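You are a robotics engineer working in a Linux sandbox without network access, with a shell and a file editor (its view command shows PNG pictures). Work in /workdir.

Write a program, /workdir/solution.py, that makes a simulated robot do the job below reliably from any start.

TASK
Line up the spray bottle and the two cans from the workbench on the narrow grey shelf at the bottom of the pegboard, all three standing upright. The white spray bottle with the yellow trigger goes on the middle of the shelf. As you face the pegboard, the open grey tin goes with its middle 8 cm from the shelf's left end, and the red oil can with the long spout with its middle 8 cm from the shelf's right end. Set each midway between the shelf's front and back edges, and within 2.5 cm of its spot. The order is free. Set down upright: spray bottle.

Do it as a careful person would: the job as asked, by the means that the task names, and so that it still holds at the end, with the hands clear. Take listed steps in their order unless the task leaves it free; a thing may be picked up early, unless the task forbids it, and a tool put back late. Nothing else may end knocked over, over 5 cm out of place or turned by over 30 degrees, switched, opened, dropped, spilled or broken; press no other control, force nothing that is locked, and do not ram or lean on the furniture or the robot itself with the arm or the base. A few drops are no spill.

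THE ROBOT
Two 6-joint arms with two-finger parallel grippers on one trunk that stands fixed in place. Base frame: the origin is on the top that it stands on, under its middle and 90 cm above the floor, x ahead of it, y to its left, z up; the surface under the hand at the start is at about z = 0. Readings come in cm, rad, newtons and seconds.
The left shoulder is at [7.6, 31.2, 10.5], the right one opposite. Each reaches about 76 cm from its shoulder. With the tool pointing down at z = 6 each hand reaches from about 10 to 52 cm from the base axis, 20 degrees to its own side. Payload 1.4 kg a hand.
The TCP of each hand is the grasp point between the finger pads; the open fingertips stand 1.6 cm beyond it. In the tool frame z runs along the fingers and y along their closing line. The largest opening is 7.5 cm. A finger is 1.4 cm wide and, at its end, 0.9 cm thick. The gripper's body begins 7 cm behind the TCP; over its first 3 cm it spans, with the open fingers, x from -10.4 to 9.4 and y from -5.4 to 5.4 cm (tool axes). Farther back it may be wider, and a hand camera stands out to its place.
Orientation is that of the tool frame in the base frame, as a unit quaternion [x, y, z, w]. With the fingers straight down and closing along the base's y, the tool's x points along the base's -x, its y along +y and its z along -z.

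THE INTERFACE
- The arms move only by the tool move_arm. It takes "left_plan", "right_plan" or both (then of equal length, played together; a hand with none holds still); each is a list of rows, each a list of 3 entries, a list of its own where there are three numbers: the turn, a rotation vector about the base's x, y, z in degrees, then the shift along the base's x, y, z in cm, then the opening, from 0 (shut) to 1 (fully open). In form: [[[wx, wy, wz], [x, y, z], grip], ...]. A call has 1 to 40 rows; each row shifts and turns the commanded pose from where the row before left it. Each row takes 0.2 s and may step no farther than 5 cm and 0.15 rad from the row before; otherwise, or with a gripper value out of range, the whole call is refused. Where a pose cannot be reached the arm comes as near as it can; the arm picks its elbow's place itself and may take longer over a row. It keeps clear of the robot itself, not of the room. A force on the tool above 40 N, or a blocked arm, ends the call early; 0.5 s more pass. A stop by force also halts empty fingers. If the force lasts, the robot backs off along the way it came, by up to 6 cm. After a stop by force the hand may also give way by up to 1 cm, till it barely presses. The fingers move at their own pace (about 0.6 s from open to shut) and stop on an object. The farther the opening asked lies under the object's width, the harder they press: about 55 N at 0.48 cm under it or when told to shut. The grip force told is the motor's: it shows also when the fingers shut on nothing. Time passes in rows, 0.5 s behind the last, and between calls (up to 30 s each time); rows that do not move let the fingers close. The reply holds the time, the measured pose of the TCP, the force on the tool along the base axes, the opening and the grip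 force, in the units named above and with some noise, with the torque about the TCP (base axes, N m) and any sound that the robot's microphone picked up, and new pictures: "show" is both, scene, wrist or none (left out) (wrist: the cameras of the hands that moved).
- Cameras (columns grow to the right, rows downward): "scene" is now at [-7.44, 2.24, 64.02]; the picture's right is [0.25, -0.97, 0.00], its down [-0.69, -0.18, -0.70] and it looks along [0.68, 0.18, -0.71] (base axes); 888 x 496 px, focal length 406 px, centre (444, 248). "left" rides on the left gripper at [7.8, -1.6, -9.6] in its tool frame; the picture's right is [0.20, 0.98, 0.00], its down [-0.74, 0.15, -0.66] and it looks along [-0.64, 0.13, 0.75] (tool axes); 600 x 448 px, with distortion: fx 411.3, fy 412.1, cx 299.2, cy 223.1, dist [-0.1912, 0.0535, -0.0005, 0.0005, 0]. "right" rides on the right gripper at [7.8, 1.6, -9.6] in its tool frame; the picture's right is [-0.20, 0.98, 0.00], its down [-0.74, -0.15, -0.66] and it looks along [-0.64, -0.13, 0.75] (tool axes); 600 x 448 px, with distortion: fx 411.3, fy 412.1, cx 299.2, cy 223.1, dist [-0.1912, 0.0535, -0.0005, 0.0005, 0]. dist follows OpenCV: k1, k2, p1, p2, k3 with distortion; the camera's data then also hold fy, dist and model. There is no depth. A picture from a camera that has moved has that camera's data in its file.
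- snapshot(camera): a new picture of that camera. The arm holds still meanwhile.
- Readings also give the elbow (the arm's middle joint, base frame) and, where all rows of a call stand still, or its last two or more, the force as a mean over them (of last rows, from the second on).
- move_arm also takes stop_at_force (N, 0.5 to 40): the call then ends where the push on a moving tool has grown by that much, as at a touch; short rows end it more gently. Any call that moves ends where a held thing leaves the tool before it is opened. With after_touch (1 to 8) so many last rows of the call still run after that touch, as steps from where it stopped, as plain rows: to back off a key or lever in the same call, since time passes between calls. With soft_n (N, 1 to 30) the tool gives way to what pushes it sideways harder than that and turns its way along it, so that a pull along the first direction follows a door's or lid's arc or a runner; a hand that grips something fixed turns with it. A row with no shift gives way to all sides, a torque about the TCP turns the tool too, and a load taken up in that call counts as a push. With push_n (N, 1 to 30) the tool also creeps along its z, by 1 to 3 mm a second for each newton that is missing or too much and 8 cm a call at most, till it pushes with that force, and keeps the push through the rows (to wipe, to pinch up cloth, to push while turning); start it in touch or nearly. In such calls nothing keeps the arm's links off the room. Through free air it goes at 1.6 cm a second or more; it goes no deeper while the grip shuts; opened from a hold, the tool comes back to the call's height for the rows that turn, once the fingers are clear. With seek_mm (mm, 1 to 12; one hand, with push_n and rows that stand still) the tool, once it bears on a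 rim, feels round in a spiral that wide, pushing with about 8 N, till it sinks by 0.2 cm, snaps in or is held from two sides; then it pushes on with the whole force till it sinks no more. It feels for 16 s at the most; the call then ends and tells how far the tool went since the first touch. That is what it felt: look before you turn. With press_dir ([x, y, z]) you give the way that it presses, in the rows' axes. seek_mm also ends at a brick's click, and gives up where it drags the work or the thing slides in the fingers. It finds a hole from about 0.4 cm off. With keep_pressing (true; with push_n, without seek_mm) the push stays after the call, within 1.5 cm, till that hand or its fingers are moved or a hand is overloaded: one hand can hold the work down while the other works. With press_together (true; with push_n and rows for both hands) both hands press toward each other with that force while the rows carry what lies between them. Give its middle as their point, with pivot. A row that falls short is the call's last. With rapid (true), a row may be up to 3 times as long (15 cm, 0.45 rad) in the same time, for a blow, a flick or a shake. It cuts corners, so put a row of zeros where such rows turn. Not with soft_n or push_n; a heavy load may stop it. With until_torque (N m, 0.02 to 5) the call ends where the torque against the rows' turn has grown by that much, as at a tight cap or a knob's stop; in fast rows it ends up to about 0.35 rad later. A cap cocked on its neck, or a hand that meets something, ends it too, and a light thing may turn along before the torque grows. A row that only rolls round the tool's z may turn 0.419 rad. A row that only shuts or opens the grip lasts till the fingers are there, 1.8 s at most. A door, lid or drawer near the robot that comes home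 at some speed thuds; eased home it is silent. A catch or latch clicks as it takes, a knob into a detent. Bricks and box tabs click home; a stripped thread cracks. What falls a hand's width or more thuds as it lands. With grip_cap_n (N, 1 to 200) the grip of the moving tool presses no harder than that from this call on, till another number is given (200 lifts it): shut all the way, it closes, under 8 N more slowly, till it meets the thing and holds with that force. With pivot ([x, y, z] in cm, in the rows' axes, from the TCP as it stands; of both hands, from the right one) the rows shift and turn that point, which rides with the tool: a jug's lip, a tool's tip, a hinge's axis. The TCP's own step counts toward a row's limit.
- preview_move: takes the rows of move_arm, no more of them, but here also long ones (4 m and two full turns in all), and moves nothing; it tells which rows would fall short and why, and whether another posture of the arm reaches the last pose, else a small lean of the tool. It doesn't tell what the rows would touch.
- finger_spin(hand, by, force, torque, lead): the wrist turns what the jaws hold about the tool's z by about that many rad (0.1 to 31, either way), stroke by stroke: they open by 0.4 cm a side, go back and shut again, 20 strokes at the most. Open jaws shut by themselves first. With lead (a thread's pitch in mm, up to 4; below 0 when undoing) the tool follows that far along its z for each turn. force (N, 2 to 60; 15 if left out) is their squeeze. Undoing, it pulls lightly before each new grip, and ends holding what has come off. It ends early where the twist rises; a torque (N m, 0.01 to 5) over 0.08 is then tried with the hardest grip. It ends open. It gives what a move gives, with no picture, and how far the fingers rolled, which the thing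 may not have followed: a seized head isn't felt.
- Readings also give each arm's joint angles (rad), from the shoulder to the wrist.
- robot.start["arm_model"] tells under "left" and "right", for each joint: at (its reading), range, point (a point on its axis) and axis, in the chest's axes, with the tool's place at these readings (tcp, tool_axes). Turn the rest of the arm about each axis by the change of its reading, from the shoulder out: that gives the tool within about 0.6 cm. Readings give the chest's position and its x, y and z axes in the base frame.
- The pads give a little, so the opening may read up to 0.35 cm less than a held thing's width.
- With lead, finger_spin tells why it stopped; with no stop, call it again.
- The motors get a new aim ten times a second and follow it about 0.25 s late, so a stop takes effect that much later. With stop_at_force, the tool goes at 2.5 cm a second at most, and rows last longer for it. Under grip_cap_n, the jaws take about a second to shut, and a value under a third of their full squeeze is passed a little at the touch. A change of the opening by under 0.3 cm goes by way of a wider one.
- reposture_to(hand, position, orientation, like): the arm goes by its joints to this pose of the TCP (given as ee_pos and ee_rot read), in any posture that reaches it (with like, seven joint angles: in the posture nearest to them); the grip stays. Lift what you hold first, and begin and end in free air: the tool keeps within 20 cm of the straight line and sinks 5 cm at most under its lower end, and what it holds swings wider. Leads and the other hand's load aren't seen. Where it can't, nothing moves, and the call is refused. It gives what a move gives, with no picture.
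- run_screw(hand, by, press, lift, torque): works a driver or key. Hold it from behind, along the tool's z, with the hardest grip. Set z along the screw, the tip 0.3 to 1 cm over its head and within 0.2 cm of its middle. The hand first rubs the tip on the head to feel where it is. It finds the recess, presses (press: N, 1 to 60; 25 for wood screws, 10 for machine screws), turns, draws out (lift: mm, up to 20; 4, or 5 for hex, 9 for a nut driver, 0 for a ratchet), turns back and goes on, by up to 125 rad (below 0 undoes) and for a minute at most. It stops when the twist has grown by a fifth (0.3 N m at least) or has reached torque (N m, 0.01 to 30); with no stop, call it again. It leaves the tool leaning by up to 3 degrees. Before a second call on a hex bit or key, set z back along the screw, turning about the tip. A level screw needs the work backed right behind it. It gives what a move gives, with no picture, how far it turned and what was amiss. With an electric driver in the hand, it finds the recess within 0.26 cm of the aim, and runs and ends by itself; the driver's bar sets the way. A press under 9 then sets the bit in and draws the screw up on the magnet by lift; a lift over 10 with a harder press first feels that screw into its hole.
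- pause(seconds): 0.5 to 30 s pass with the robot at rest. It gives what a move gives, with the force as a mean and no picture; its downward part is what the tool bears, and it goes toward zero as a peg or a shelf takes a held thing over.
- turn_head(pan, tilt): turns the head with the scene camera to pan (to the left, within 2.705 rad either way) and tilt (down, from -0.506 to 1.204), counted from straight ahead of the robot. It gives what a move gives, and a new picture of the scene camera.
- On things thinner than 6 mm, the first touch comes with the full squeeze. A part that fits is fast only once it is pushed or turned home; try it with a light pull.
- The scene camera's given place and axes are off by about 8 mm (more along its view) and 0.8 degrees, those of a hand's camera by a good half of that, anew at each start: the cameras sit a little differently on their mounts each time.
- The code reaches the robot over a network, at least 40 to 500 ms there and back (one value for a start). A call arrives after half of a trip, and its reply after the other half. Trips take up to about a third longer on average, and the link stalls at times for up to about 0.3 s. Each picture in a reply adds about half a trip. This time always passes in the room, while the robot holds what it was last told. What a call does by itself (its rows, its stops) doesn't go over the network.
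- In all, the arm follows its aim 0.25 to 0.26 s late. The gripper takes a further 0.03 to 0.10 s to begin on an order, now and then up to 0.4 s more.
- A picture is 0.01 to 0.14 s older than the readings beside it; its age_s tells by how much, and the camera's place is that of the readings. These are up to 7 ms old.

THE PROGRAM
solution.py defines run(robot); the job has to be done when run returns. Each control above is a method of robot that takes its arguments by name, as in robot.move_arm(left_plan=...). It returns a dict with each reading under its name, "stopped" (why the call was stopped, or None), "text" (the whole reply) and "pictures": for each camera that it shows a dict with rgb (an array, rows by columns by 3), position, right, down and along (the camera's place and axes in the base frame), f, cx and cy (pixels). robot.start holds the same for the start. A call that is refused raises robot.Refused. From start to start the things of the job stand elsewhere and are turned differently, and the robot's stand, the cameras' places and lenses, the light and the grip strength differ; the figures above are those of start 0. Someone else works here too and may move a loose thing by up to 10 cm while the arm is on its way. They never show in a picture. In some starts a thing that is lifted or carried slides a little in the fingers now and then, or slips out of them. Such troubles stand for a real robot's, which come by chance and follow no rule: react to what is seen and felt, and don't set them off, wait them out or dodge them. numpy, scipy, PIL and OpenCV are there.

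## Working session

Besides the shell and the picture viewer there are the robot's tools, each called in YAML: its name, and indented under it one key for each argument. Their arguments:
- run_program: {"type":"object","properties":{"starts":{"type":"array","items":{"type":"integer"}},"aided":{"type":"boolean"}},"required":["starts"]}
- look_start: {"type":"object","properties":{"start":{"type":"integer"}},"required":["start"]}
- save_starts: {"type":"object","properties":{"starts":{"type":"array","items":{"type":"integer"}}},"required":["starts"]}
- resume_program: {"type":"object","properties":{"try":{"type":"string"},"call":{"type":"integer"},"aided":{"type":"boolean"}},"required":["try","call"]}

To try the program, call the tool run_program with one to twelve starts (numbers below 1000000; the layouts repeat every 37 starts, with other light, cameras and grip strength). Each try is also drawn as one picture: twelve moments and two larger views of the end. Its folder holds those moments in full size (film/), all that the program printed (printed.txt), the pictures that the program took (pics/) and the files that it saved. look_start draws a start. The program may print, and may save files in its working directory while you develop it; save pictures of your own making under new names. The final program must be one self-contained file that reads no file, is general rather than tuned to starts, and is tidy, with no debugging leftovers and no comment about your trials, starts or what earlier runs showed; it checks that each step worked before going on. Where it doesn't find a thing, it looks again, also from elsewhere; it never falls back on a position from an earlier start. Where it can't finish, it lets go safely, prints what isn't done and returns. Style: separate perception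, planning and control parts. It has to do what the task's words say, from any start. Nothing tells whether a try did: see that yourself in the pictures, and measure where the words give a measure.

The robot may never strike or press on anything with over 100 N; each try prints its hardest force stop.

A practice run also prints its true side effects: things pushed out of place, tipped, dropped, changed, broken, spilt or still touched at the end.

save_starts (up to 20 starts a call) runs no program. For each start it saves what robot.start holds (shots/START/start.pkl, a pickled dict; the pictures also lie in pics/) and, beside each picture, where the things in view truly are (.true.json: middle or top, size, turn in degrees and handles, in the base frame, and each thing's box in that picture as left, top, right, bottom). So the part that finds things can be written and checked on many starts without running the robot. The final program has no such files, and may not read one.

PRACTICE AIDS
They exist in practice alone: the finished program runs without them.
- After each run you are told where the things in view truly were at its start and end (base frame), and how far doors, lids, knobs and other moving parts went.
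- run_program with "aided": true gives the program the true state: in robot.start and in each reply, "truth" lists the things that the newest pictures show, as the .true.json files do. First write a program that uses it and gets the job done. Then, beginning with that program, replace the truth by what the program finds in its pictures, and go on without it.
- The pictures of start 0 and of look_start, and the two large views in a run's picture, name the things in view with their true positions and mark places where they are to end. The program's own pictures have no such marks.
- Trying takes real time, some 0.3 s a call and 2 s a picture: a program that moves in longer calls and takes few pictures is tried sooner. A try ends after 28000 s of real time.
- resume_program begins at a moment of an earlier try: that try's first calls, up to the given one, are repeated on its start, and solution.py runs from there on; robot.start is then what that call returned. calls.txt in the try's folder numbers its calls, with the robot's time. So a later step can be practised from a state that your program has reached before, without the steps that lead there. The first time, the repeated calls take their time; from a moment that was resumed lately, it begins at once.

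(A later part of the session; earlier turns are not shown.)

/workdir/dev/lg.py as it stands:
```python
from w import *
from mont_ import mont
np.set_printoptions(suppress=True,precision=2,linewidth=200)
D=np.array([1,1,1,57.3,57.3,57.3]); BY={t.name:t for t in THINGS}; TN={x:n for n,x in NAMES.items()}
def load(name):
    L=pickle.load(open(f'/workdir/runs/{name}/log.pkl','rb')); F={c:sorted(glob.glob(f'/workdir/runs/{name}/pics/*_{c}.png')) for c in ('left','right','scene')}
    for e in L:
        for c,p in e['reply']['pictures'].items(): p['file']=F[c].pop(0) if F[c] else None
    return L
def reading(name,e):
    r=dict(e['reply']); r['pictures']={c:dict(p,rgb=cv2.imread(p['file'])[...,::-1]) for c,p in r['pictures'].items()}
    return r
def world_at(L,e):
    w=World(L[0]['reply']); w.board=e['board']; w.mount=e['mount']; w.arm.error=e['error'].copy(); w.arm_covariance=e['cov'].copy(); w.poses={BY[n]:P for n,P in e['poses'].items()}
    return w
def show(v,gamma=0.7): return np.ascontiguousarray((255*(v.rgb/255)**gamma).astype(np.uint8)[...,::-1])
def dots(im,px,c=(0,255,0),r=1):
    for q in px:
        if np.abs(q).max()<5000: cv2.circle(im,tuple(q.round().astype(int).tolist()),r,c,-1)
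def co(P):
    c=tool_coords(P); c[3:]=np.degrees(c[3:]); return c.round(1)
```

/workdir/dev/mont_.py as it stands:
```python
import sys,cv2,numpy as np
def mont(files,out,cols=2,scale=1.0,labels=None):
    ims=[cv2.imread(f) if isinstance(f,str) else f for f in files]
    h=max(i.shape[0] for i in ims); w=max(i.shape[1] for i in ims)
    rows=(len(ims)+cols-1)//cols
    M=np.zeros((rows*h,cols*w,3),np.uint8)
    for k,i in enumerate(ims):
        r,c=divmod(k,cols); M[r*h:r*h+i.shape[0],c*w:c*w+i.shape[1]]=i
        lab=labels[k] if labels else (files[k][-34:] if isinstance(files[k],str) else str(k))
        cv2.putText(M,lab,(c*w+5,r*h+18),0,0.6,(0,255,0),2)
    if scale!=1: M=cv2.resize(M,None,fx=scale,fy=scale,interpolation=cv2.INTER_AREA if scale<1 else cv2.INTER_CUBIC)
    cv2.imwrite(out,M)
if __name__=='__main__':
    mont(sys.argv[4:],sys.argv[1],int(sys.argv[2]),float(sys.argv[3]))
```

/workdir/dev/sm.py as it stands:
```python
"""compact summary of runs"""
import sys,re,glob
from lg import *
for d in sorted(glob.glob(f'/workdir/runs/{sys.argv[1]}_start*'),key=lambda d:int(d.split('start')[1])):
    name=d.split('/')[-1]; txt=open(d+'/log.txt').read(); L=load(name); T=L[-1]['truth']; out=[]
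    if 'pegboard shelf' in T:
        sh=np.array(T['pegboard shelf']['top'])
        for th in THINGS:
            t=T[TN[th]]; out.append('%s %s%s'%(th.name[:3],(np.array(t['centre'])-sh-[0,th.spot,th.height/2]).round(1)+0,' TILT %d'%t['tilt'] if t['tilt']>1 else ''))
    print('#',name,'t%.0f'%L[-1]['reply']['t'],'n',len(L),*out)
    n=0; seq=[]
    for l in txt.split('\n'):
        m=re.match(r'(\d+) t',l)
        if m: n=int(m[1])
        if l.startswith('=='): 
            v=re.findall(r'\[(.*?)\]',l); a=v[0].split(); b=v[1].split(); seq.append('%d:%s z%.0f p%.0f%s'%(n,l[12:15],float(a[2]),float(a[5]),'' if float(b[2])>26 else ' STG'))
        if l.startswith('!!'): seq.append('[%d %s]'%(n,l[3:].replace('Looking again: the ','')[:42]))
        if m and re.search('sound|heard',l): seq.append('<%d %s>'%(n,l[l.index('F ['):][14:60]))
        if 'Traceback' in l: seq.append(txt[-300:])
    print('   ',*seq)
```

run_program:
  starts: [0,3,7,10,14,16,22,34]
  aided: true

```text
start 0: the program ran to its end; ended at 426 s after 203 calls; force stops 0; side effects: none; picture: runs/010_start0/film.png
truly, at the start (base frame, cm): degreaser spray bottle middle [33.8, 23.0, 11.2], turned 5.0 degrees; pegboard shelf top [47.7, 27.0, 25.8], turned -90.0 degrees; nut tin middle [46.8, 35.2, 3.0], turned 96.0 degrees; oil can middle [33.8, -3.0, 9.4], turned -1.0 degrees; clogged sanding disc middle [25.0, -24.5, 0.1], turned -60.0 degrees; bench scale middle [42.3, -40.0, 0.9], turned -90.0 degrees; bench scale tare button middle [33.7, -45.5, 1.9], slid to -0.0 (shut 0.0, open 0.2); degreaser spray bottle trigger middle [30.7, 22.7, 18.0], turned to -0.0 degrees (shut 0.0, open 20.0); ink pad lid middle [31.6, -58.9, 0.2], turned to 180.0 degrees (shut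 0.0, open 180.0)
truly, at the end (base frame, cm): degreaser spray bottle middle [47.5, 27.0, 37.0], turned -1.0 degrees; pegboard shelf top [47.7, 27.0, 25.8], turned -90.0 degrees; nut tin middle [47.7, 42.1, 28.8], turned 94.0 degrees; oil can middle [47.9, 11.1, 35.2], turned 56.0 degrees; clogged sanding disc middle [25.0, -24.5, 0.1], turned -60.0 degrees; bench scale middle [42.3, -40.0, 0.9], turned -90.0 degrees; bench scale tare button middle [33.7, -45.5, 1.9], slid to -0.0 (shut 0.0, open 0.2); degreaser spray bottle trigger middle [44.4, 27.0, 43.8], turned to -0.0 degrees (shut 0.0, open 20.0); ink pad lid middle [31.6, -58.9, 0.2], turned to 180.0 degrees (shut 0.0, open 180.0); masking tape middle [50.2, 58.7, 61.8], turned 79.0 degrees
truly, parts that move: bench scale tare button slides from 0 (shut) to 2 (open) mm: -0 at the start, -0 to -0 on the way, -0 at the end; degreaser spray bottle trigger turns from 0 (shut) to 20 (open) degrees: -0 at the start, -0 to -0 on the way, -0 at the end; ink pad lid turns from 0 (shut) to 180 (open) degrees: 180 at the start, 180 to 180 on the way, 180 at the end; socket switch turns from -7 (shut) to 7 (open) degrees: -7 at the start, -7 to -7 on the way, -7 at the end; second socket switch turns from -7 (shut) to 7 (open) degrees: 7 at the start, 7 to 7 on the way, 7 at the end
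Looking again: the spray bottle has not come down flat.
Looking again: the spray bottle has slid in the fingers.

start 3: the program crashed; ended at 213 s after 98 calls; force stops 0; side effects: tub is still touched; picture: runs/010_start3/film.png
truly, at the start (base frame, cm): degreaser spray bottle middle [22.6, 15.9, 11.2], turned 0.0 degrees; pegboard shelf top [47.7, 22.0, 25.8], turned -90.0 degrees; nut tin middle [48.3, 23.4, 3.0], turned 178.0 degrees; oil can middle [36.3, -8.9, 9.4], turned -92.0 degrees; clogged sanding disc middle [25.0, -29.5, 0.1], turned -60.0 degrees; bench scale middle [42.3, -45.0, 0.9], turned -90.0 degrees; bench scale tare button middle [33.7, -50.5, 1.9], slid to -0.0 (shut 0.0, open 0.2); degreaser spray bottle trigger middle [19.5, 15.9, 18.0], turned to -0.0 degrees (shut 0.0, open 20.0)
truly, at the end (base frame, cm): degreaser spray bottle middle [22.6, 15.9, 11.2], turned 0.0 degrees; pegboard shelf top [47.7, 22.0, 25.8], turned -90.0 degrees; nut tin middle [48.0, 23.9, 3.7], turned -176.0 degrees; oil can middle [47.8, 5.9, 35.2], turned -60.0 degrees; clogged sanding disc middle [25.0, -29.5, 0.1], turned -60.0 degrees; bench scale middle [42.3, -45.0, 0.9], turned -90.0 degrees; bench scale tare button middle [33.7, -50.5, 1.9], slid to -0.0 (shut 0.0, open 0.2); degreaser spray bottle trigger middle [19.5, 15.9, 18.0], turned to -0.0 degrees (shut 0.0, open 20.0)
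truly, parts that move: bench scale tare button slides from 0 (shut) to 2 (open) mm: -0 at the start, -0 to -0 on the way, -0 at the end; degreaser spray bottle trigger turns from 0 (shut) to 20 (open) degrees: -0 at the start, -0 to -0 on the way, -0 at the end
Traceback (most recent call last):
  File "solution.py", line 1678, in run
    try: _run(_Spy(robot))
         ~~~~^^^^^^^^^^^^^
  File "solution.py", line 1606, in run
    job.run()
    ~~~~~~~^^
  File "solution.py", line 1597, in run
    self.pick()
    ~~~~~~~~~^^
  File "solution.py", line 1546, in pick
    self.check_grip(self.look())
                    ~~~~~~~~~^^
  File "solution.py", line 1481, in look
    return [self.world.hand_gauge(reading), self.world.head_gauge(reading)]
            ~~~~~~~~~~~~~~~~~~~~~^^^^^^^^^
  File "solution.py", line 1653, in new
    t0=time.time(); r=old(self,*a,**k); s=show(self,a,r)
                      ~~~^^^^^^^^^^^^^
  File "solution.py", line 903, in hand_gauge
    found = register(view, expected, np.sqrt(np.diag(spread)[1:3]) + 0.2)
  File "solution.py", line 538, in register
    places = find_holes(view, camera, 45 + 2 * doubt[0])
  File "solution.py", line 490, in find_holes
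    & view.shows(pixels[around]).all(1))
      ~~~~~~~~~~^^^^^^^^^^^^^^^^
  File "solution.py", line 462, in shows
    return sample(self.free, pixels) > 0.99
           ~~~~~~^^^^^^^^^^^^^^^^^^^
  File "solution.py", line 418, in sample
    values = cv2.remap(image, padded, None, cv2.INTER_LINEAR, borderMode=cv2.BORDER_REPLICATE)
cv2.error: OpenCV(4.12.0) /io/opencv/modules/imgproc/src/imgwarp.cpp:1703: error: (-215:Assertion failed) !_map1.empty() in function 'remap'

start 7: the program ran to its end; ended at 339 s after 176 calls; force stops 0; side effects: none; picture: runs/010_start7/film.png
truly, at the start (base frame, cm): degreaser spray bottle middle [30.7, 21.0, 11.2], turned 1.0 degrees; nut tin middle [31.2, 44.8, 3.0], turned 98.0 degrees; oil can middle [42.7, 18.5, 9.4], turned 99.0 degrees; degreaser spray bottle trigger middle [27.7, 20.9, 18.0], turned to -0.0 degrees (shut 0.0, open 20.0); bench scale tare button middle [38.7, -35.5, 1.9], slid to -0.0 (shut 0.0, open 0.2); bench scale middle [47.3, -30.0, 0.9], turned -90.0 degrees; clogged sanding disc middle [30.0, -14.5, 0.1], turned -60.0 degrees; ink pad lid middle [36.6, -48.9, 0.2], turned to 180.0 degrees (shut 0.0, open 180.0); ink pad middle [36.6, -56.0, 0.7], turned 0.0 degrees; measuring jug middle [47.8, -69.0, 7.3], turned -120.0 degrees; blue backing pad middle [47.3, -27.0, 55.0], turned 30.0 degrees
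truly, at the end (base frame, cm): degreaser spray bottle middle [52.6, 37.5, 37.0], turned -1.0 degrees; pegboard shelf top [52.7, 37.0, 25.8], turned -90.0 degrees; nut tin middle [52.3, 52.9, 28.8], turned 156.0 degrees; oil can middle [53.0, 21.1, 35.2], turned 121.0 degrees; bench scale tare button middle [38.7, -35.5, 1.9], slid to -0.0 (shut 0.0, open 0.2); bench scale middle [47.3, -30.0, 0.9], turned -90.0 degrees; clogged sanding disc middle [30.0, -14.5, 0.1], turned -60.0 degrees; ink pad lid middle [36.6, -48.9, 0.2], turned to 180.0 degrees (shut 0.0, open 180.0); degreaser spray bottle trigger middle [49.6, 37.5, 43.8], turned to -0.0 degrees (shut 0.0, open 20.0); ink pad middle [36.6, -56.0, 0.7], turned 0.0 degrees; measuring jug middle [47.8, -69.0, 7.3], turned -120.0 degrees; blue backing pad middle [47.3, -27.0, 55.0], turned 30.0 degrees
truly, parts that move: degreaser spray bottle trigger turns from 0 (shut) to 20 (open) degrees: -0 at the start, -0 to -0 on the way, -0 at the end; bench scale tare button slides from 0 (shut) to 2 (open) mm: -0 at the start, -0 to -0 on the way, -0 at the end; ink pad lid turns from 0 (shut) to 180 (open) degrees: 180 at the start, 180 to 180 on the way, 180 at the end
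Looking again: the grey tin is not where it was thought to be.
Looking again: the arm was held up (stopped in row 8 (left hand): the held thing left the tool; the commanded pose is now the measured one).
Looking again: the spray bottle is not in the fingers.
Looking again: the spray bottle is not where it was thought to be.
Looking again: the grey tin has slid in the fingers.
Not done: the spray bottle does not stand on its spot.

start 10: the program ran to its end; ended at 290 s after 160 calls; force stops 0; side effects: none; picture: runs/010_start10/film.png
truly, at the start (base frame, cm): degreaser spray bottle middle [36.8, 14.0, 11.2], turned 0.0 degrees; pegboard shelf top [47.7, 27.0, 25.8], turned -90.0 degrees; nut tin middle [36.4, 30.8, 3.0], turned 92.0 degrees; oil can middle [27.6, -5.3, 9.4], turned -177.0 degrees; clogged sanding disc middle [25.0, -24.5, 0.1], turned -60.0 degrees; bench scale middle [42.3, -40.0, 0.9], turned -90.0 degrees; bench scale tare button middle [33.7, -45.5, 1.9], slid to -0.0 (shut 0.0, open 0.2); degreaser spray bottle trigger middle [33.7, 14.0, 18.0], turned to -0.0 degrees (shut 0.0, open 20.0); ink pad lid middle [31.6, -58.9, 0.2], turned to 180.0 degrees (shut 0.0, open 180.0)
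truly, at the end (base frame, cm): degreaser spray bottle middle [47.6, 26.7, 37.0], turned 2.0 degrees; pegboard shelf top [47.7, 27.0, 25.8], turned -90.0 degrees; nut tin middle [47.7, 42.9, 28.8], turned 99.0 degrees; oil can middle [48.0, 11.0, 35.2], turned -102.0 degrees; clogged sanding disc middle [25.0, -24.5, 0.1], turned -60.0 degrees; bench scale middle [42.3, -40.0, 0.9], turned -90.0 degrees; bench scale tare button middle [33.7, -45.5, 1.9], slid to -0.0 (shut 0.0, open 0.2); degreaser spray bottle trigger middle [44.5, 26.6, 43.8], turned to -0.0 degrees (shut 0.0, open 20.0); masking tape middle [50.2, 58.8, 61.8], turned 79.0 degrees; ink pad lid middle [31.6, -58.9, 0.2], turned to 180.0 degrees (shut 0.0, open 180.0); blue backing pad middle [42.3, -37.0, 55.0], turned 30.0 degrees
truly, parts that move: bench scale tare button slides from 0 (shut) to 2 (open) mm: -0 at the start, -0 to -0 on the way, -0 at the end; degreaser spray bottle trigger turns from 0 (shut) to 20 (open) degrees: -0 at the start, -0 to -0 on the way, -0 at the end; ink pad lid turns from 0 (shut) to 180 (open) degrees: 180 at the start, 180 to 180 on the way, 180 at the end
Looking again: the spray bottle is not where it was thought to be.
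Not done: the spray bottle does not stand on its spot.

start 14: the program ran to its end; ended at 428 s after 176 calls; force stops 0; side effects: tub tipped; tub was dropped, not set down; picture: runs/010_start14/film.png
truly, at the start (base frame, cm): degreaser spray bottle middle [34.6, 37.7, 11.2], turned 0.0 degrees; pegboard shelf top [47.7, 42.0, 25.8], turned -90.0 degrees; nut tin middle [27.2, 48.9, 3.0], turned 171.0 degrees; oil can middle [27.9, 18.0, 9.4], turned -86.0 degrees; bench scale middle [42.3, -25.0, 0.9], turned -90.0 degrees; degreaser spray bottle trigger middle [31.5, 37.7, 18.0], turned to -0.0 degrees (shut 0.0, open 20.0); bench scale tare button middle [33.7, -30.5, 1.9], slid to -0.0 (shut 0.0, open 0.2); clogged sanding disc middle [25.0, -9.5, 0.1], turned -60.0 degrees; ink pad lid middle [31.6, -43.9, 0.2], turned to 180.0 degrees (shut 0.0, open 180.0)
truly, at the end (base frame, cm): degreaser spray bottle middle [47.3, 41.9, 37.0], turned 14.0 degrees; pegboard shelf top [47.7, 42.0, 25.8], turned -90.0 degrees; oil can middle [48.3, 25.9, 35.2], turned -61.0 degrees; bench scale middle [42.3, -25.0, 0.9], turned -90.0 degrees; bench scale tare button middle [33.7, -30.5, 1.9], slid to -0.0 (shut 0.0, open 0.2); second socket switch middle [53.4, -33.5, 18.7], turned to 7.0 degrees (shut -7.0, open 7.0); degreaser spray bottle trigger middle [44.3, 41.2, 43.8], turned to -0.0 degrees (shut 0.0, open 20.0); clogged sanding disc middle [25.0, -9.5, 0.1], turned -60.0 degrees; ink pad lid middle [31.6, -43.9, 0.2], turned to 180.0 degrees (shut 0.0, open 180.0); spanner middle [50.8, 25.6, 57.2], turned 168.0 degrees; ink pad middle [31.6, -51.0, 0.7], turned 0.0 degrees; blue backing pad middle [42.3, -22.0, 55.0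], turned 30.0 degrees
truly, parts that move: degreaser spray bottle trigger turns from 0 (shut) to 20 (open) degrees: -0 at the start, -0 to -0 on the way, -0 at the end; bench scale tare button slides from 0 (shut) to 2 (open) mm: -0 at the start, -0 to -0 on the way, -0 at the end; ink pad lid turns from 0 (shut) to 180 (open) degrees: 180 at the start, 180 to 180 on the way, 180 at the end; second socket switch turns from -7 (shut) to 7 (open) degrees: 7 at the start, 7 to 7 on the way, 7 at the end
Looking again: the grey tin is not where it was thought to be.
Looking again: the arm was held up (stopped in row 9 (left hand): the held thing left the tool; the commanded pose is now the measured one).
Looking again: the grey tin is not in the fingers.
Looking again: the arm was held up (stopped in row 11 (left hand): the held thing left the tool; the commanded pose is now the measured one).
Looking again: the spray bottle is not in the fingers.
Looking again: the spray bottle is not where it was thought to be.
Not done: the grey tin does not stand on its spot.

start 16: the program ran to its end; ended at 328 s after 151 calls; force stops 0; side effects: none; picture: runs/010_start16/film.png
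truly, at the start (base frame, cm): degreaser spray bottle middle [25.0, 14.1, 11.2], turned 0.0 degrees; pegboard shelf top [52.7, 27.0, 25.8], turned -90.0 degrees; nut tin middle [43.6, 28.0, 3.0], turned 94.0 degrees; oil can middle [41.0, -6.9, 9.4], turned 102.0 degrees; clogged sanding disc middle [30.0, -24.5, 0.1], turned -60.0 degrees; bench scale middle [47.3, -40.0, 0.9], turned -90.0 degrees; degreaser spray bottle trigger middle [21.9, 14.1, 18.0], turned to -0.0 degrees (shut 0.0, open 20.0); bench scale tare button middle [38.7, -45.5, 1.9], slid to -0.0 (shut 0.0, open 0.2); socket switch middle [58.4, -45.5, 18.7], turned to -7.0 degrees (shut -7.0, open 7.0); ink pad lid middle [36.6, -58.9, 0.2], turned to 180.0 degrees (shut 0.0, open 180.0); rubber stamp middle [26.8, -63.0, 3.9], turned -90.0 degrees; ink pad middle [36.6, -66.0, 0.7], turned 0.0 degrees; blue backing pad middle [47.3, -37.0, 55.0], turned 30.0 degrees
truly, at the end (base frame, cm): degreaser spray bottle middle [52.3, 27.4, 37.0], turned 0.0 degrees; pegboard shelf top [52.7, 27.0, 25.8], turned -90.0 degrees; nut tin middle [52.7, 42.9, 28.8], turned 117.0 degrees; oil can middle [52.7, 11.1, 35.2], turned 137.0 degrees; clogged sanding disc middle [30.0, -24.5, 0.1], turned -60.0 degrees; bench scale middle [47.3, -40.0, 0.9], turned -90.0 degrees; bench scale tare button middle [38.7, -45.5, 1.9], slid to -0.0 (shut 0.0, open 0.2); socket switch middle [58.4, -45.5, 18.7], turned to -7.0 degrees (shut -7.0, open 7.0); degreaser spray bottle trigger middle [49.3, 27.4, 43.8], turned to -0.0 degrees (shut 0.0, open 20.0); blue backing pad middle [47.3, -37.0, 55.0], turned 30.0 degrees; masking tape middle [55.2, 58.8, 61.8], turned 79.0 degrees
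truly, parts that move: degreaser spray bottle trigger turns from 0 (shut) to 20 (open) degrees: -0 at the start, -0 to -0 on the way, -0 at the end; bench scale tare button slides from 0 (shut) to 2 (open) mm: -0 at the start, -0 to -0 on the way, -0 at the end; socket switch turns from -7 (shut) to 7 (open) degrees: -7 at the start, -7 to -7 on the way, -7 at the end; ink pad lid turns from 0 (shut) to 180 (open) degrees: 180 at the start, 180 to 180 on the way, 180 at the end

start 22: the program ran to its end; ended at 394 s after 176 calls; force stops 0; side effects: none; picture: runs/010_start22/film.png
truly, at the start (base frame, cm): degreaser spray bottle middle [43.2, 14.3, 11.2], turned 0.0 degrees; pegboard shelf top [47.7, 27.0, 25.8], turned -90.0 degrees; nut tin middle [26.1, 29.4, 3.0], turned 7.0 degrees; oil can middle [36.5, -5.3, 9.4], turned 101.0 degrees; clogged sanding disc middle [25.0, -24.5, 0.1], turned -60.0 degrees; bench scale middle [42.3, -40.0, 0.9], turned -90.0 degrees; degreaser spray bottle trigger middle [40.1, 14.3, 18.0], turned to -0.0 degrees (shut 0.0, open 20.0); ink pad lid middle [31.6, -58.9, 0.2], turned to 180.0 degrees (shut 0.0, open 180.0)
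truly, at the end (base frame, cm): degreaser spray bottle middle [47.6, 26.9, 37.0], turned 3.0 degrees; pegboard shelf top [47.7, 27.0, 25.8], turned -90.0 degrees; nut tin middle [47.5, 42.8, 28.8], turned 61.0 degrees; oil can middle [47.9, 11.0, 35.2], turned 144.0 degrees; clogged sanding disc middle [25.0, -24.5, 0.1], turned -60.0 degrees; bench scale middle [42.3, -40.0, 0.9], turned -90.0 degrees; degreaser spray bottle trigger middle [44.5, 26.7, 43.8], turned to -0.0 degrees (shut 0.0, open 20.0); masking tape middle [50.2, 58.8, 61.8], turned 79.0 degrees
truly, parts that move: degreaser spray bottle trigger turns from 0 (shut) to 20 (open) degrees: -0 at the start, -0 to -0 on the way, -0 at the end; ink pad lid turns from 0 (shut) to 180 (open) degrees: 180 at the start, 180 to 180 on the way, 180 at the end
Looking again: the oil can has not come down flat.
Looking again: the oil can has slid in the fingers.
Not done: the spray bottle does not stand on its spot.

start 34: the program ran to its end; ended at 38 s after 14 calls; force stops 0; side effects: spray tipped; spray on the floor; picture: runs/010_start34/film.png
truly, at the start (base frame, cm): degreaser spray bottle middle [25.1, 35.8, 11.2], turned 0.0 degrees; nut tin middle [53.2, 46.5, 3.0], turned -92.0 degrees; oil can middle [30.2, 16.6, 9.4], turned -16.0 degrees; bench scale tare button middle [38.7, -35.5, 1.9], slid to -0.0 (shut 0.0, open 0.2); bench scale middle [47.3, -30.0, 0.9], turned -90.0 degrees; degreaser spray bottle trigger middle [22.0, 35.8, 18.0], turned to -0.0 degrees (shut 0.0, open 20.0); clogged sanding disc middle [30.0, -14.5, 0.1], turned -60.0 degrees; ink pad lid middle [36.6, -48.9, 0.2], turned to 180.0 degrees (shut 0.0, open 180.0); ink pad middle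 [36.6, -56.0, 0.7], turned 0.0 degrees
truly, at the end (base frame, cm): pegboard shelf top [52.7, 37.0, 25.8], turned -90.0 degrees; nut tin middle [53.2, 46.5, 3.0], turned -92.0 degrees; oil can middle [30.2, 16.6, 9.4], turned -16.0 degrees; bench scale tare button middle [38.7, -35.5, 1.9], slid to -0.0 (shut 0.0, open 0.2); bench scale middle [47.3, -30.0, 0.9], turned -90.0 degrees; clogged sanding disc middle [30.0, -14.5, 0.1], turned -60.0 degrees; ink pad lid middle [36.6, -48.9, 0.2], turned to 180.0 degrees (shut 0.0, open 180.0); ink pad middle [36.6, -56.0, 0.7], turned 0.0 degrees; spanner middle [55.8, 20.6, 57.2], turned 168.0 degrees; blue backing pad middle [47.3, -27.0, 55.0], turned 30.0 degrees
truly, parts that move: bench scale tare button slides from 0 (shut) to 2 (open) mm: -0 at the start, -0 to -0 on the way, -0 at the end; degreaser spray bottle trigger turns from 0 (shut) to 20 (open) degrees: -0 at the start, -0 to -0 on the way, -0 at the end; ink pad lid turns from 0 (shut) to 180 (open) degrees: 180 at the start, 180 to 180 on the way, 180 at the end
Looking again: the grey tin is not where it was thought to be.
Not done: the grey tin does not stand on its spot.
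Not done: the spray bottle does not stand on its spot.
Not done: the oil can does not stand on its spot.
```

```bash
cd /workdir/dev; OMP_NUM_THREADS=1 python sm.py 010; cat > ex.sh <<'E'
#!/bin/sh
# ex.sh RUN FROM TO : compact excerpt
awk -v a=$2 -v b=$3 '/^[0-9]+ t/{n=$1} n>=a&&n<=b' /workdir/runs/$1/log.txt | grep -v "hand_gauge\|fit_standing\|search" | sed 's/survey/sv/;s/travel/tr/;s/deliver/dl/;s/lead \[[^]]*\]//;s/  */ /g;s/ [0-9.]*s$//;s/sight_held/H/' | awk '/rows 1 (both|wrist|scene)/{printf "%s ",$1; next} /rows 3 \[/&&!/stopped/{next} {print}' | cut -c1-150
E
chmod +x ex.sh; ./ex.sh 010_start34 0 14; grep -A3 "^[1357] t" ../runs/010_start34/log.txt | grep "search"; grep -h -B22 "left the tool" ../runs/010_start7/log.txt | head -0
```

```text
# 010_start0 t426 n 204 gre [ 0.  -0.9  0. ] spr [-0.2  0.  -0.1] oil [0.2 0.1 0. ]
    8:oil z10 p10 95:gre z5 p30 138:spr z21 p-0 [178 spray bottle has not come down flat.] [181 spray bottle has slid in the fingers.]
# 010_start3 t213 n 99 gre [  0.3 -14.1 -25.1] spr [-25.1  -6.1 -25.8] oil [ 0.1 -0.1  0. ]
    8:oil z10 p10 61:gre z5 p30 ^^^^^^^^^^^^^^^^^^^
  File "solution.py", line 418, in sample
    values = cv2.remap(image, padded, None, cv2.INTER_LINEAR, borderMode=cv2.BORDER_REPLICATE)
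cv2.error: OpenCV(4.12.0) /io/opencv/modules/imgproc/src/imgwarp.cpp:1703: error: (-215:Assertion failed) !_map1.empty() in function 'remap'



# 010_start7 t338 n 177 gre [-0.4 -0.1  0. ] spr [-0.1  0.5 -0.1] oil [0.3 0.1 0. ]
    [3 grey tin is not where it was thought to be] 8:spr z21 p-0 [27 arm was held up (stopped in row 8 (left ha] [32 spray bottle is not in the fingers.] [34 spray bottle is not where it was thought t] 38:spr z21 p-0 84:oil z10 p10 130:gre z5 p27 [150 grey tin has slid in the fingers.] [176 Not done: the spray bottle does not stand ]
# 010_start10 t290 n 161 gre [ 0.  -0.1  0. ] spr [-0.1 -0.3 -0.1] oil [0.3 0.  0. ]
    8:spr z14 p-5 [53 spray bottle is not where it was thought t] 59:gre z5 p36 105:oil z10 p10 [160 Not done: the spray bottle does not stand ]
# 010_start14 t427 n 177 gre [ -31.2  -63.1 -114.5] TILT 90 spr [-0.4 -0.1 -0.1] oil [ 0.6 -0.1  0. ]
    [12 grey tin is not where it was thought to be] 16:oil z10 p20 60:gre z5 p30 <78 ] stopped in row 9 (left hand): the held thing> [78 arm was held up (stopped in row 9 (left ha] [80 grey tin is not in the fingers.] 90:spr z21 p-0 [109 arm was held up (stopped in row 11 (left h] [114 spray bottle is not in the fingers.] [116 spray bottle is not where it was thought t] 124:spr z21 p-0 [176 Not done: the grey tin does not stand on i]
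# 010_start16 t327 n 152 gre [ 0.  -0.1  0. ] spr [-0.4  0.4 -0.1] oil [0.  0.1 0. ]
    8:gre z5 p33 52:oil z10 p10 107:spr z21 p-0
# 010_start22 t394 n 177 gre [-0.2 -0.2  0. ] spr [-0.1 -0.1 -0.1] oil [0.2 0.  0. ]
    8:spr z14 p-5 62:gre z5 p36 103:oil z10 p10 [147 oil can has not come down flat.] [150 oil can has slid in the fingers.] [176 Not done: the spray bottle does not stand ]
# 010_start34 t38 n 15 gre [  0.5  -6.5 -25.8] spr [ -25.6   15.2 -124.8] TILT 95 oil [-22.5  -4.4 -25.8]
    <4 ]  heard: thud> [5 grey tin is not where it was thought to be] [14 Not done: the grey tin does not stand on i] [14 Not done: the spray bottle does not stand ] [14 Not done: the oil can does not stand on it]
1 t1 find_board/turn_head rows 0 [29.9 24.3 13.3 -0.2 -0.2 90.1] w 7.54 F [-0. 0. -1.] 
2 t8 sv/tr rows 8 [28.2 32.3 19.9 5.3 -0. 74.1] w 7.54 F [-1. -1. -2.] 
3 4 t14 sv/tr rows 9 [26.2 40.4 26.4 10.1 -0. 58. ] w 7.54 F [-1. 1. -3.] heard: thud
5 !! Looking again: the grey tin is not where it was thought to be.
6 t20 sv/tr rows 8 [24.4 48.4 32.8 15.5 0.1 42.2] w 7.54 F [ 0. -1. -0.] 
7  calibrate_mount q0.96
8 9 t26 sv/tr rows 8 [23.8 43.6 36.8 10.6 1.3 28.1] w 7.54 F [-1. 2. -2.] 
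10 11 t31 sv/tr rows 7 [25.9 36.7 40.7 4.9 0.6 14.1] w 7.54 F [-2. 1. 2.] 
12 13 t37 sv/tr rows 7 [27.9 30. 44.9 -0.3 0.1 0.4] w 7.54 F [-1. 1. 1.] 
14 !! Not done: the grey tin does not stand on its spot.
!! Not done: the spray bottle does not stand on its spot.
!! Not done: the oil can does not stand on its spot.
      search gre q0.74 s0.35 err [-10.68  -9.46   0.  ] tilt 0.0/0 yaw 92 true [53.2, 46.5, 3.0] 1.2s
      search spr q0.88 s0.18 err [-11.77   9.63   0.05] tilt 0.0/0 yaw -141 true [25.1, 35.8, 11.2] 1.9s
      search oil q0.81 s0.96 err [-1.77  1.32  0.04] tilt 0.0/0 yaw -4 true [30.2, 16.6, 9.4] 0.8s
      search gre q0.88 s0.08 err [-0.39 12.82 25.83] tilt 0.3/0 yaw 92 true [53.2, 46.5, 3.0] 0.6s
      search spr q0.54 s0.67 err [ 0.44  0.51 -0.15] tilt 0.0/9 yaw -24 true [25.0, 37.5, 11.4] 2.0s
      search gre q0.77 s1.00 err [0.25 0.08 0.  ] tilt 0.0/0 yaw 92 true [53.2, 46.5, 3.0] 1.2s
      search spr q0.00 s0.00 err [-26.18 -53.55  98.95] tilt 0.0/95 yaw 13 true [27.1, 52.2, -87.7] 1.8s
```

```bash
cd /workdir/dev && ./ex.sh 010_start7 19 37; echo; ./ex.sh 010_start14 69 83 ; echo;  ./ex.sh 010_start14 101 117; python mont_.py ../v/a.png 2 0.85 ../runs/010_start34/pics/000_scene.png ../runs/010_start34/pics/001_scene.png ../runs/010_start34/pics/000_left.png ../runs/010_start34/pics/000_right.png
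```

```text
19 t38 pick rows 7 [27.7 21.5 21.1 0.9 0.4 0.1] w 7.5 F [-2. 0. -0.] 
20  sight spr q0.43 s0.43 err [ 0.25 -0.17 0.19] tilt 0.3/0 yaw 0 true [30.7, 21.0, 11.2]
21 t41 pick rows 7 [30.5 21.5 21. 1.5 0.5 0. ] w 7.5 F [-2. -0. -1.] 
22  sight spr q0.44 s0.39 err [ 0.2 -0.19 0.12] tilt 0.5/0 yaw 0 true [30.7, 21.0, 11.2]
23 t44 pick rows 2 [30.5 21.3 21.1 1.2 0.3 0.4] w 2.37 F [-2. 1. 0.] 
24  H spr q0.55 s0.27 err [-0.23 -0.42 0.01] tilt 2.7/0 yaw 1 true [30.8, 21.0, 11.2] ng1 grip [-0. -0.1 0.1 1.5 -2.2 0.7]
25 t48 pick rows 11 [30.6 21.2 23.4 1.3 0.3 0.6] w 2.37 F [-1. 2. -9.] 
26  H spr q0.49 s0.42 err [-0.19 -0.41 -0.07] tilt 3.2/1 yaw 1 true [30.8, 20.9, 13.3] ng2 grip [-0. -0.1 0.2 1.7 -2.2 0.6]
27 t53 dl/tr rows 9 [31.5 24.9 30.1 1.6 -1.5 -4.2] w 0.01 F [-0. 1. 1.] stopped in row 8 (left hand): the held thing left the tool; the commanded pose
!! Looking again: the arm was held up (stopped in row 8 (left hand): the held thing left the tool; the commanded pose is now the measured one).
28 t56 dl/tr rows 11 [35. 30.9 38.7 2.8 -0.6 -9.4] w 0.01 F [-1. -1. -2.] 
32 !! Looking again: the spray bottle is not in the fingers.
33 t63 sv/tr rows 7 [31.6 36.7 36.2 7.3 -1.7 9.6] w 0.01 F [ 0. -1. -3.] 
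34 !! Looking again: the spray bottle is not where it was thought to be.
35 t68 sv/tr rows 7 [28. 42.7 34.8 11.2 -0.9 25.1] w 0.01 F [ 0. -1. 0.] 
36 37 t72 sv/tr rows 7 [24.5 48.4 33.1 15.2 -0.2 41.7] w 0.01 F [ 0. -1. -3.] 

69 t172 pick rows 7 [23.1 49.8 6.6 60.4 0.6 30.7] w 4.18 F [ 0. -1. 3.] 
71  sight gre q0.85 s0.65 err [-0.27 -0.11 -0.17] tilt 0.3/0 yaw -171 true [27.2, 48.9, 3.0]
72 t177 pick rows 7 [24.5 52.2 5. 60. -0.1 30. ] w 4.18 F [ 0. -2. 2.] 
73  sight gre q0.75 s0.66 err [-0.41 -0.11 -0.18] tilt 0.3/0 yaw -171 true [27.2, 48.9, 3.0]
74 t181 pick rows 2 [24.6 52.2 5. 59.5 -0.1 30.1] w 0.96 F [-2. -3. 5.] 
75  H gre q0.74 s0.58 err [-0.35 -0.17 -0.14] tilt 1.1/0 yaw -174 true [27.1, 49.2, 3.0] ng1 grip [ 0.2 -0.2 -0.1 -0.9 0.8 -0.2]
76 t185 pick rows 7 [24.3 52.1 7.3 59.6 0.3 30.5] w 0.71 F [-0. -1. -3.] 
77  H gre q0.80 s0.60 err [-0.33 -0. 0.06] tilt 6.5/4 yaw -178 true [27.2, 49.4, 5.0] ng1 grip [-0.1 -0.4 -0.1 -6.1 3.5 -0.7]
78 t191 dl/tr rows 9 [27.5 54.8 14.3 45.4 0.3 28.7] w 0.01 F [ 0. 0. -0.] stopped in row 9 (left hand): the held thing left the tool; the commanded po
!! Looking again: the arm was held up (stopped in row 9 (left hand): the held thing left the tool; the commanded pose is now the measured one).
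79 t194 dl/tr rows 9 [30.2 59. 21.8 34.1 0.6 27.5] w 0.01 F [-2. -3. -1.] 
80 !! Looking again: the grey tin is not in the fingers.
81 t198 sv/tr rows 7 [27.2 53.8 27.5 24.8 0.5 34.8] w 0.01 F [ 1. 1. -1.] 
82 83 t204 sv/tr rows 7 [24.5 48.6 33. 15.3 0.4 41.7] w 0.01 F [ 0. -2. -2.] 

102  sight spr q0.51 s0.47 err [ 0.09 -0.02 0.2 ] tilt 0.5/0 yaw 1 true [34.6, 37.7, 11.2]
103 t251 pick rows 7 [35.7 38.4 21. 0.6 0.1 0.6] w 7.5 F [-2. -0. -2.] 
104  sight spr q0.54 s0.33 err [0.07 0.01 0.18] tilt 0.6/0 yaw 1 true [34.6, 37.7, 11.2]
105 t255 pick rows 4 [35.7 38.4 21.3 0.9 0.5 0.6] w 7.5 F [-0. 2. -2.] 
106  sight spr q0.56 s0.34 err [0.07 0.03 0.18] tilt 0.7/0 yaw 1 true [34.6, 37.7, 11.2]
107 t258 pick rows 2 [35.7 38.5 21.2 1.2 0.4 0.6] w 2.37 F [ 0. -0. 0.] 
108  H spr q0.61 s0.23 err [-0.25 -0.25 0.02] tilt 2.1/0 yaw 0 true [34.6, 37.7, 11.2] ng1 grip [ 0.1 -0. 0.3 1.5 -1.3 0.8]
109 t263 pick rows 11 [35.9 38.5 25.5 1.3 2.7 -3.5] w 0.02 F [-0. -1. -1.] stopped in row 11 (left hand): the held thing left the tool; the commanded 
!! Looking again: the arm was held up (stopped in row 11 (left hand): the held thing left the tool; the commanded pose is now the measured one).
110 t267 dl/tr rows 11 [34.2 42.3 36.7 9.8 5.1 -7.3] w 0.02 F [-0. -1. -2.] 
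114 !! Looking again: the spray bottle is not in the fingers.
115 t276 sv/tr rows 7 [29.3 45.3 34.5 12.5 1.6 18.3] w 0.02 F [ 1. -2. -3.] 
116 !! Looking again: the spray bottle is not where it was thought to be.
117 t283 sv/tr rows 7 [24.5 48.4 33. 14.8 -0. 41.6] w 0.02 F [-1. -1. -2.] 
```

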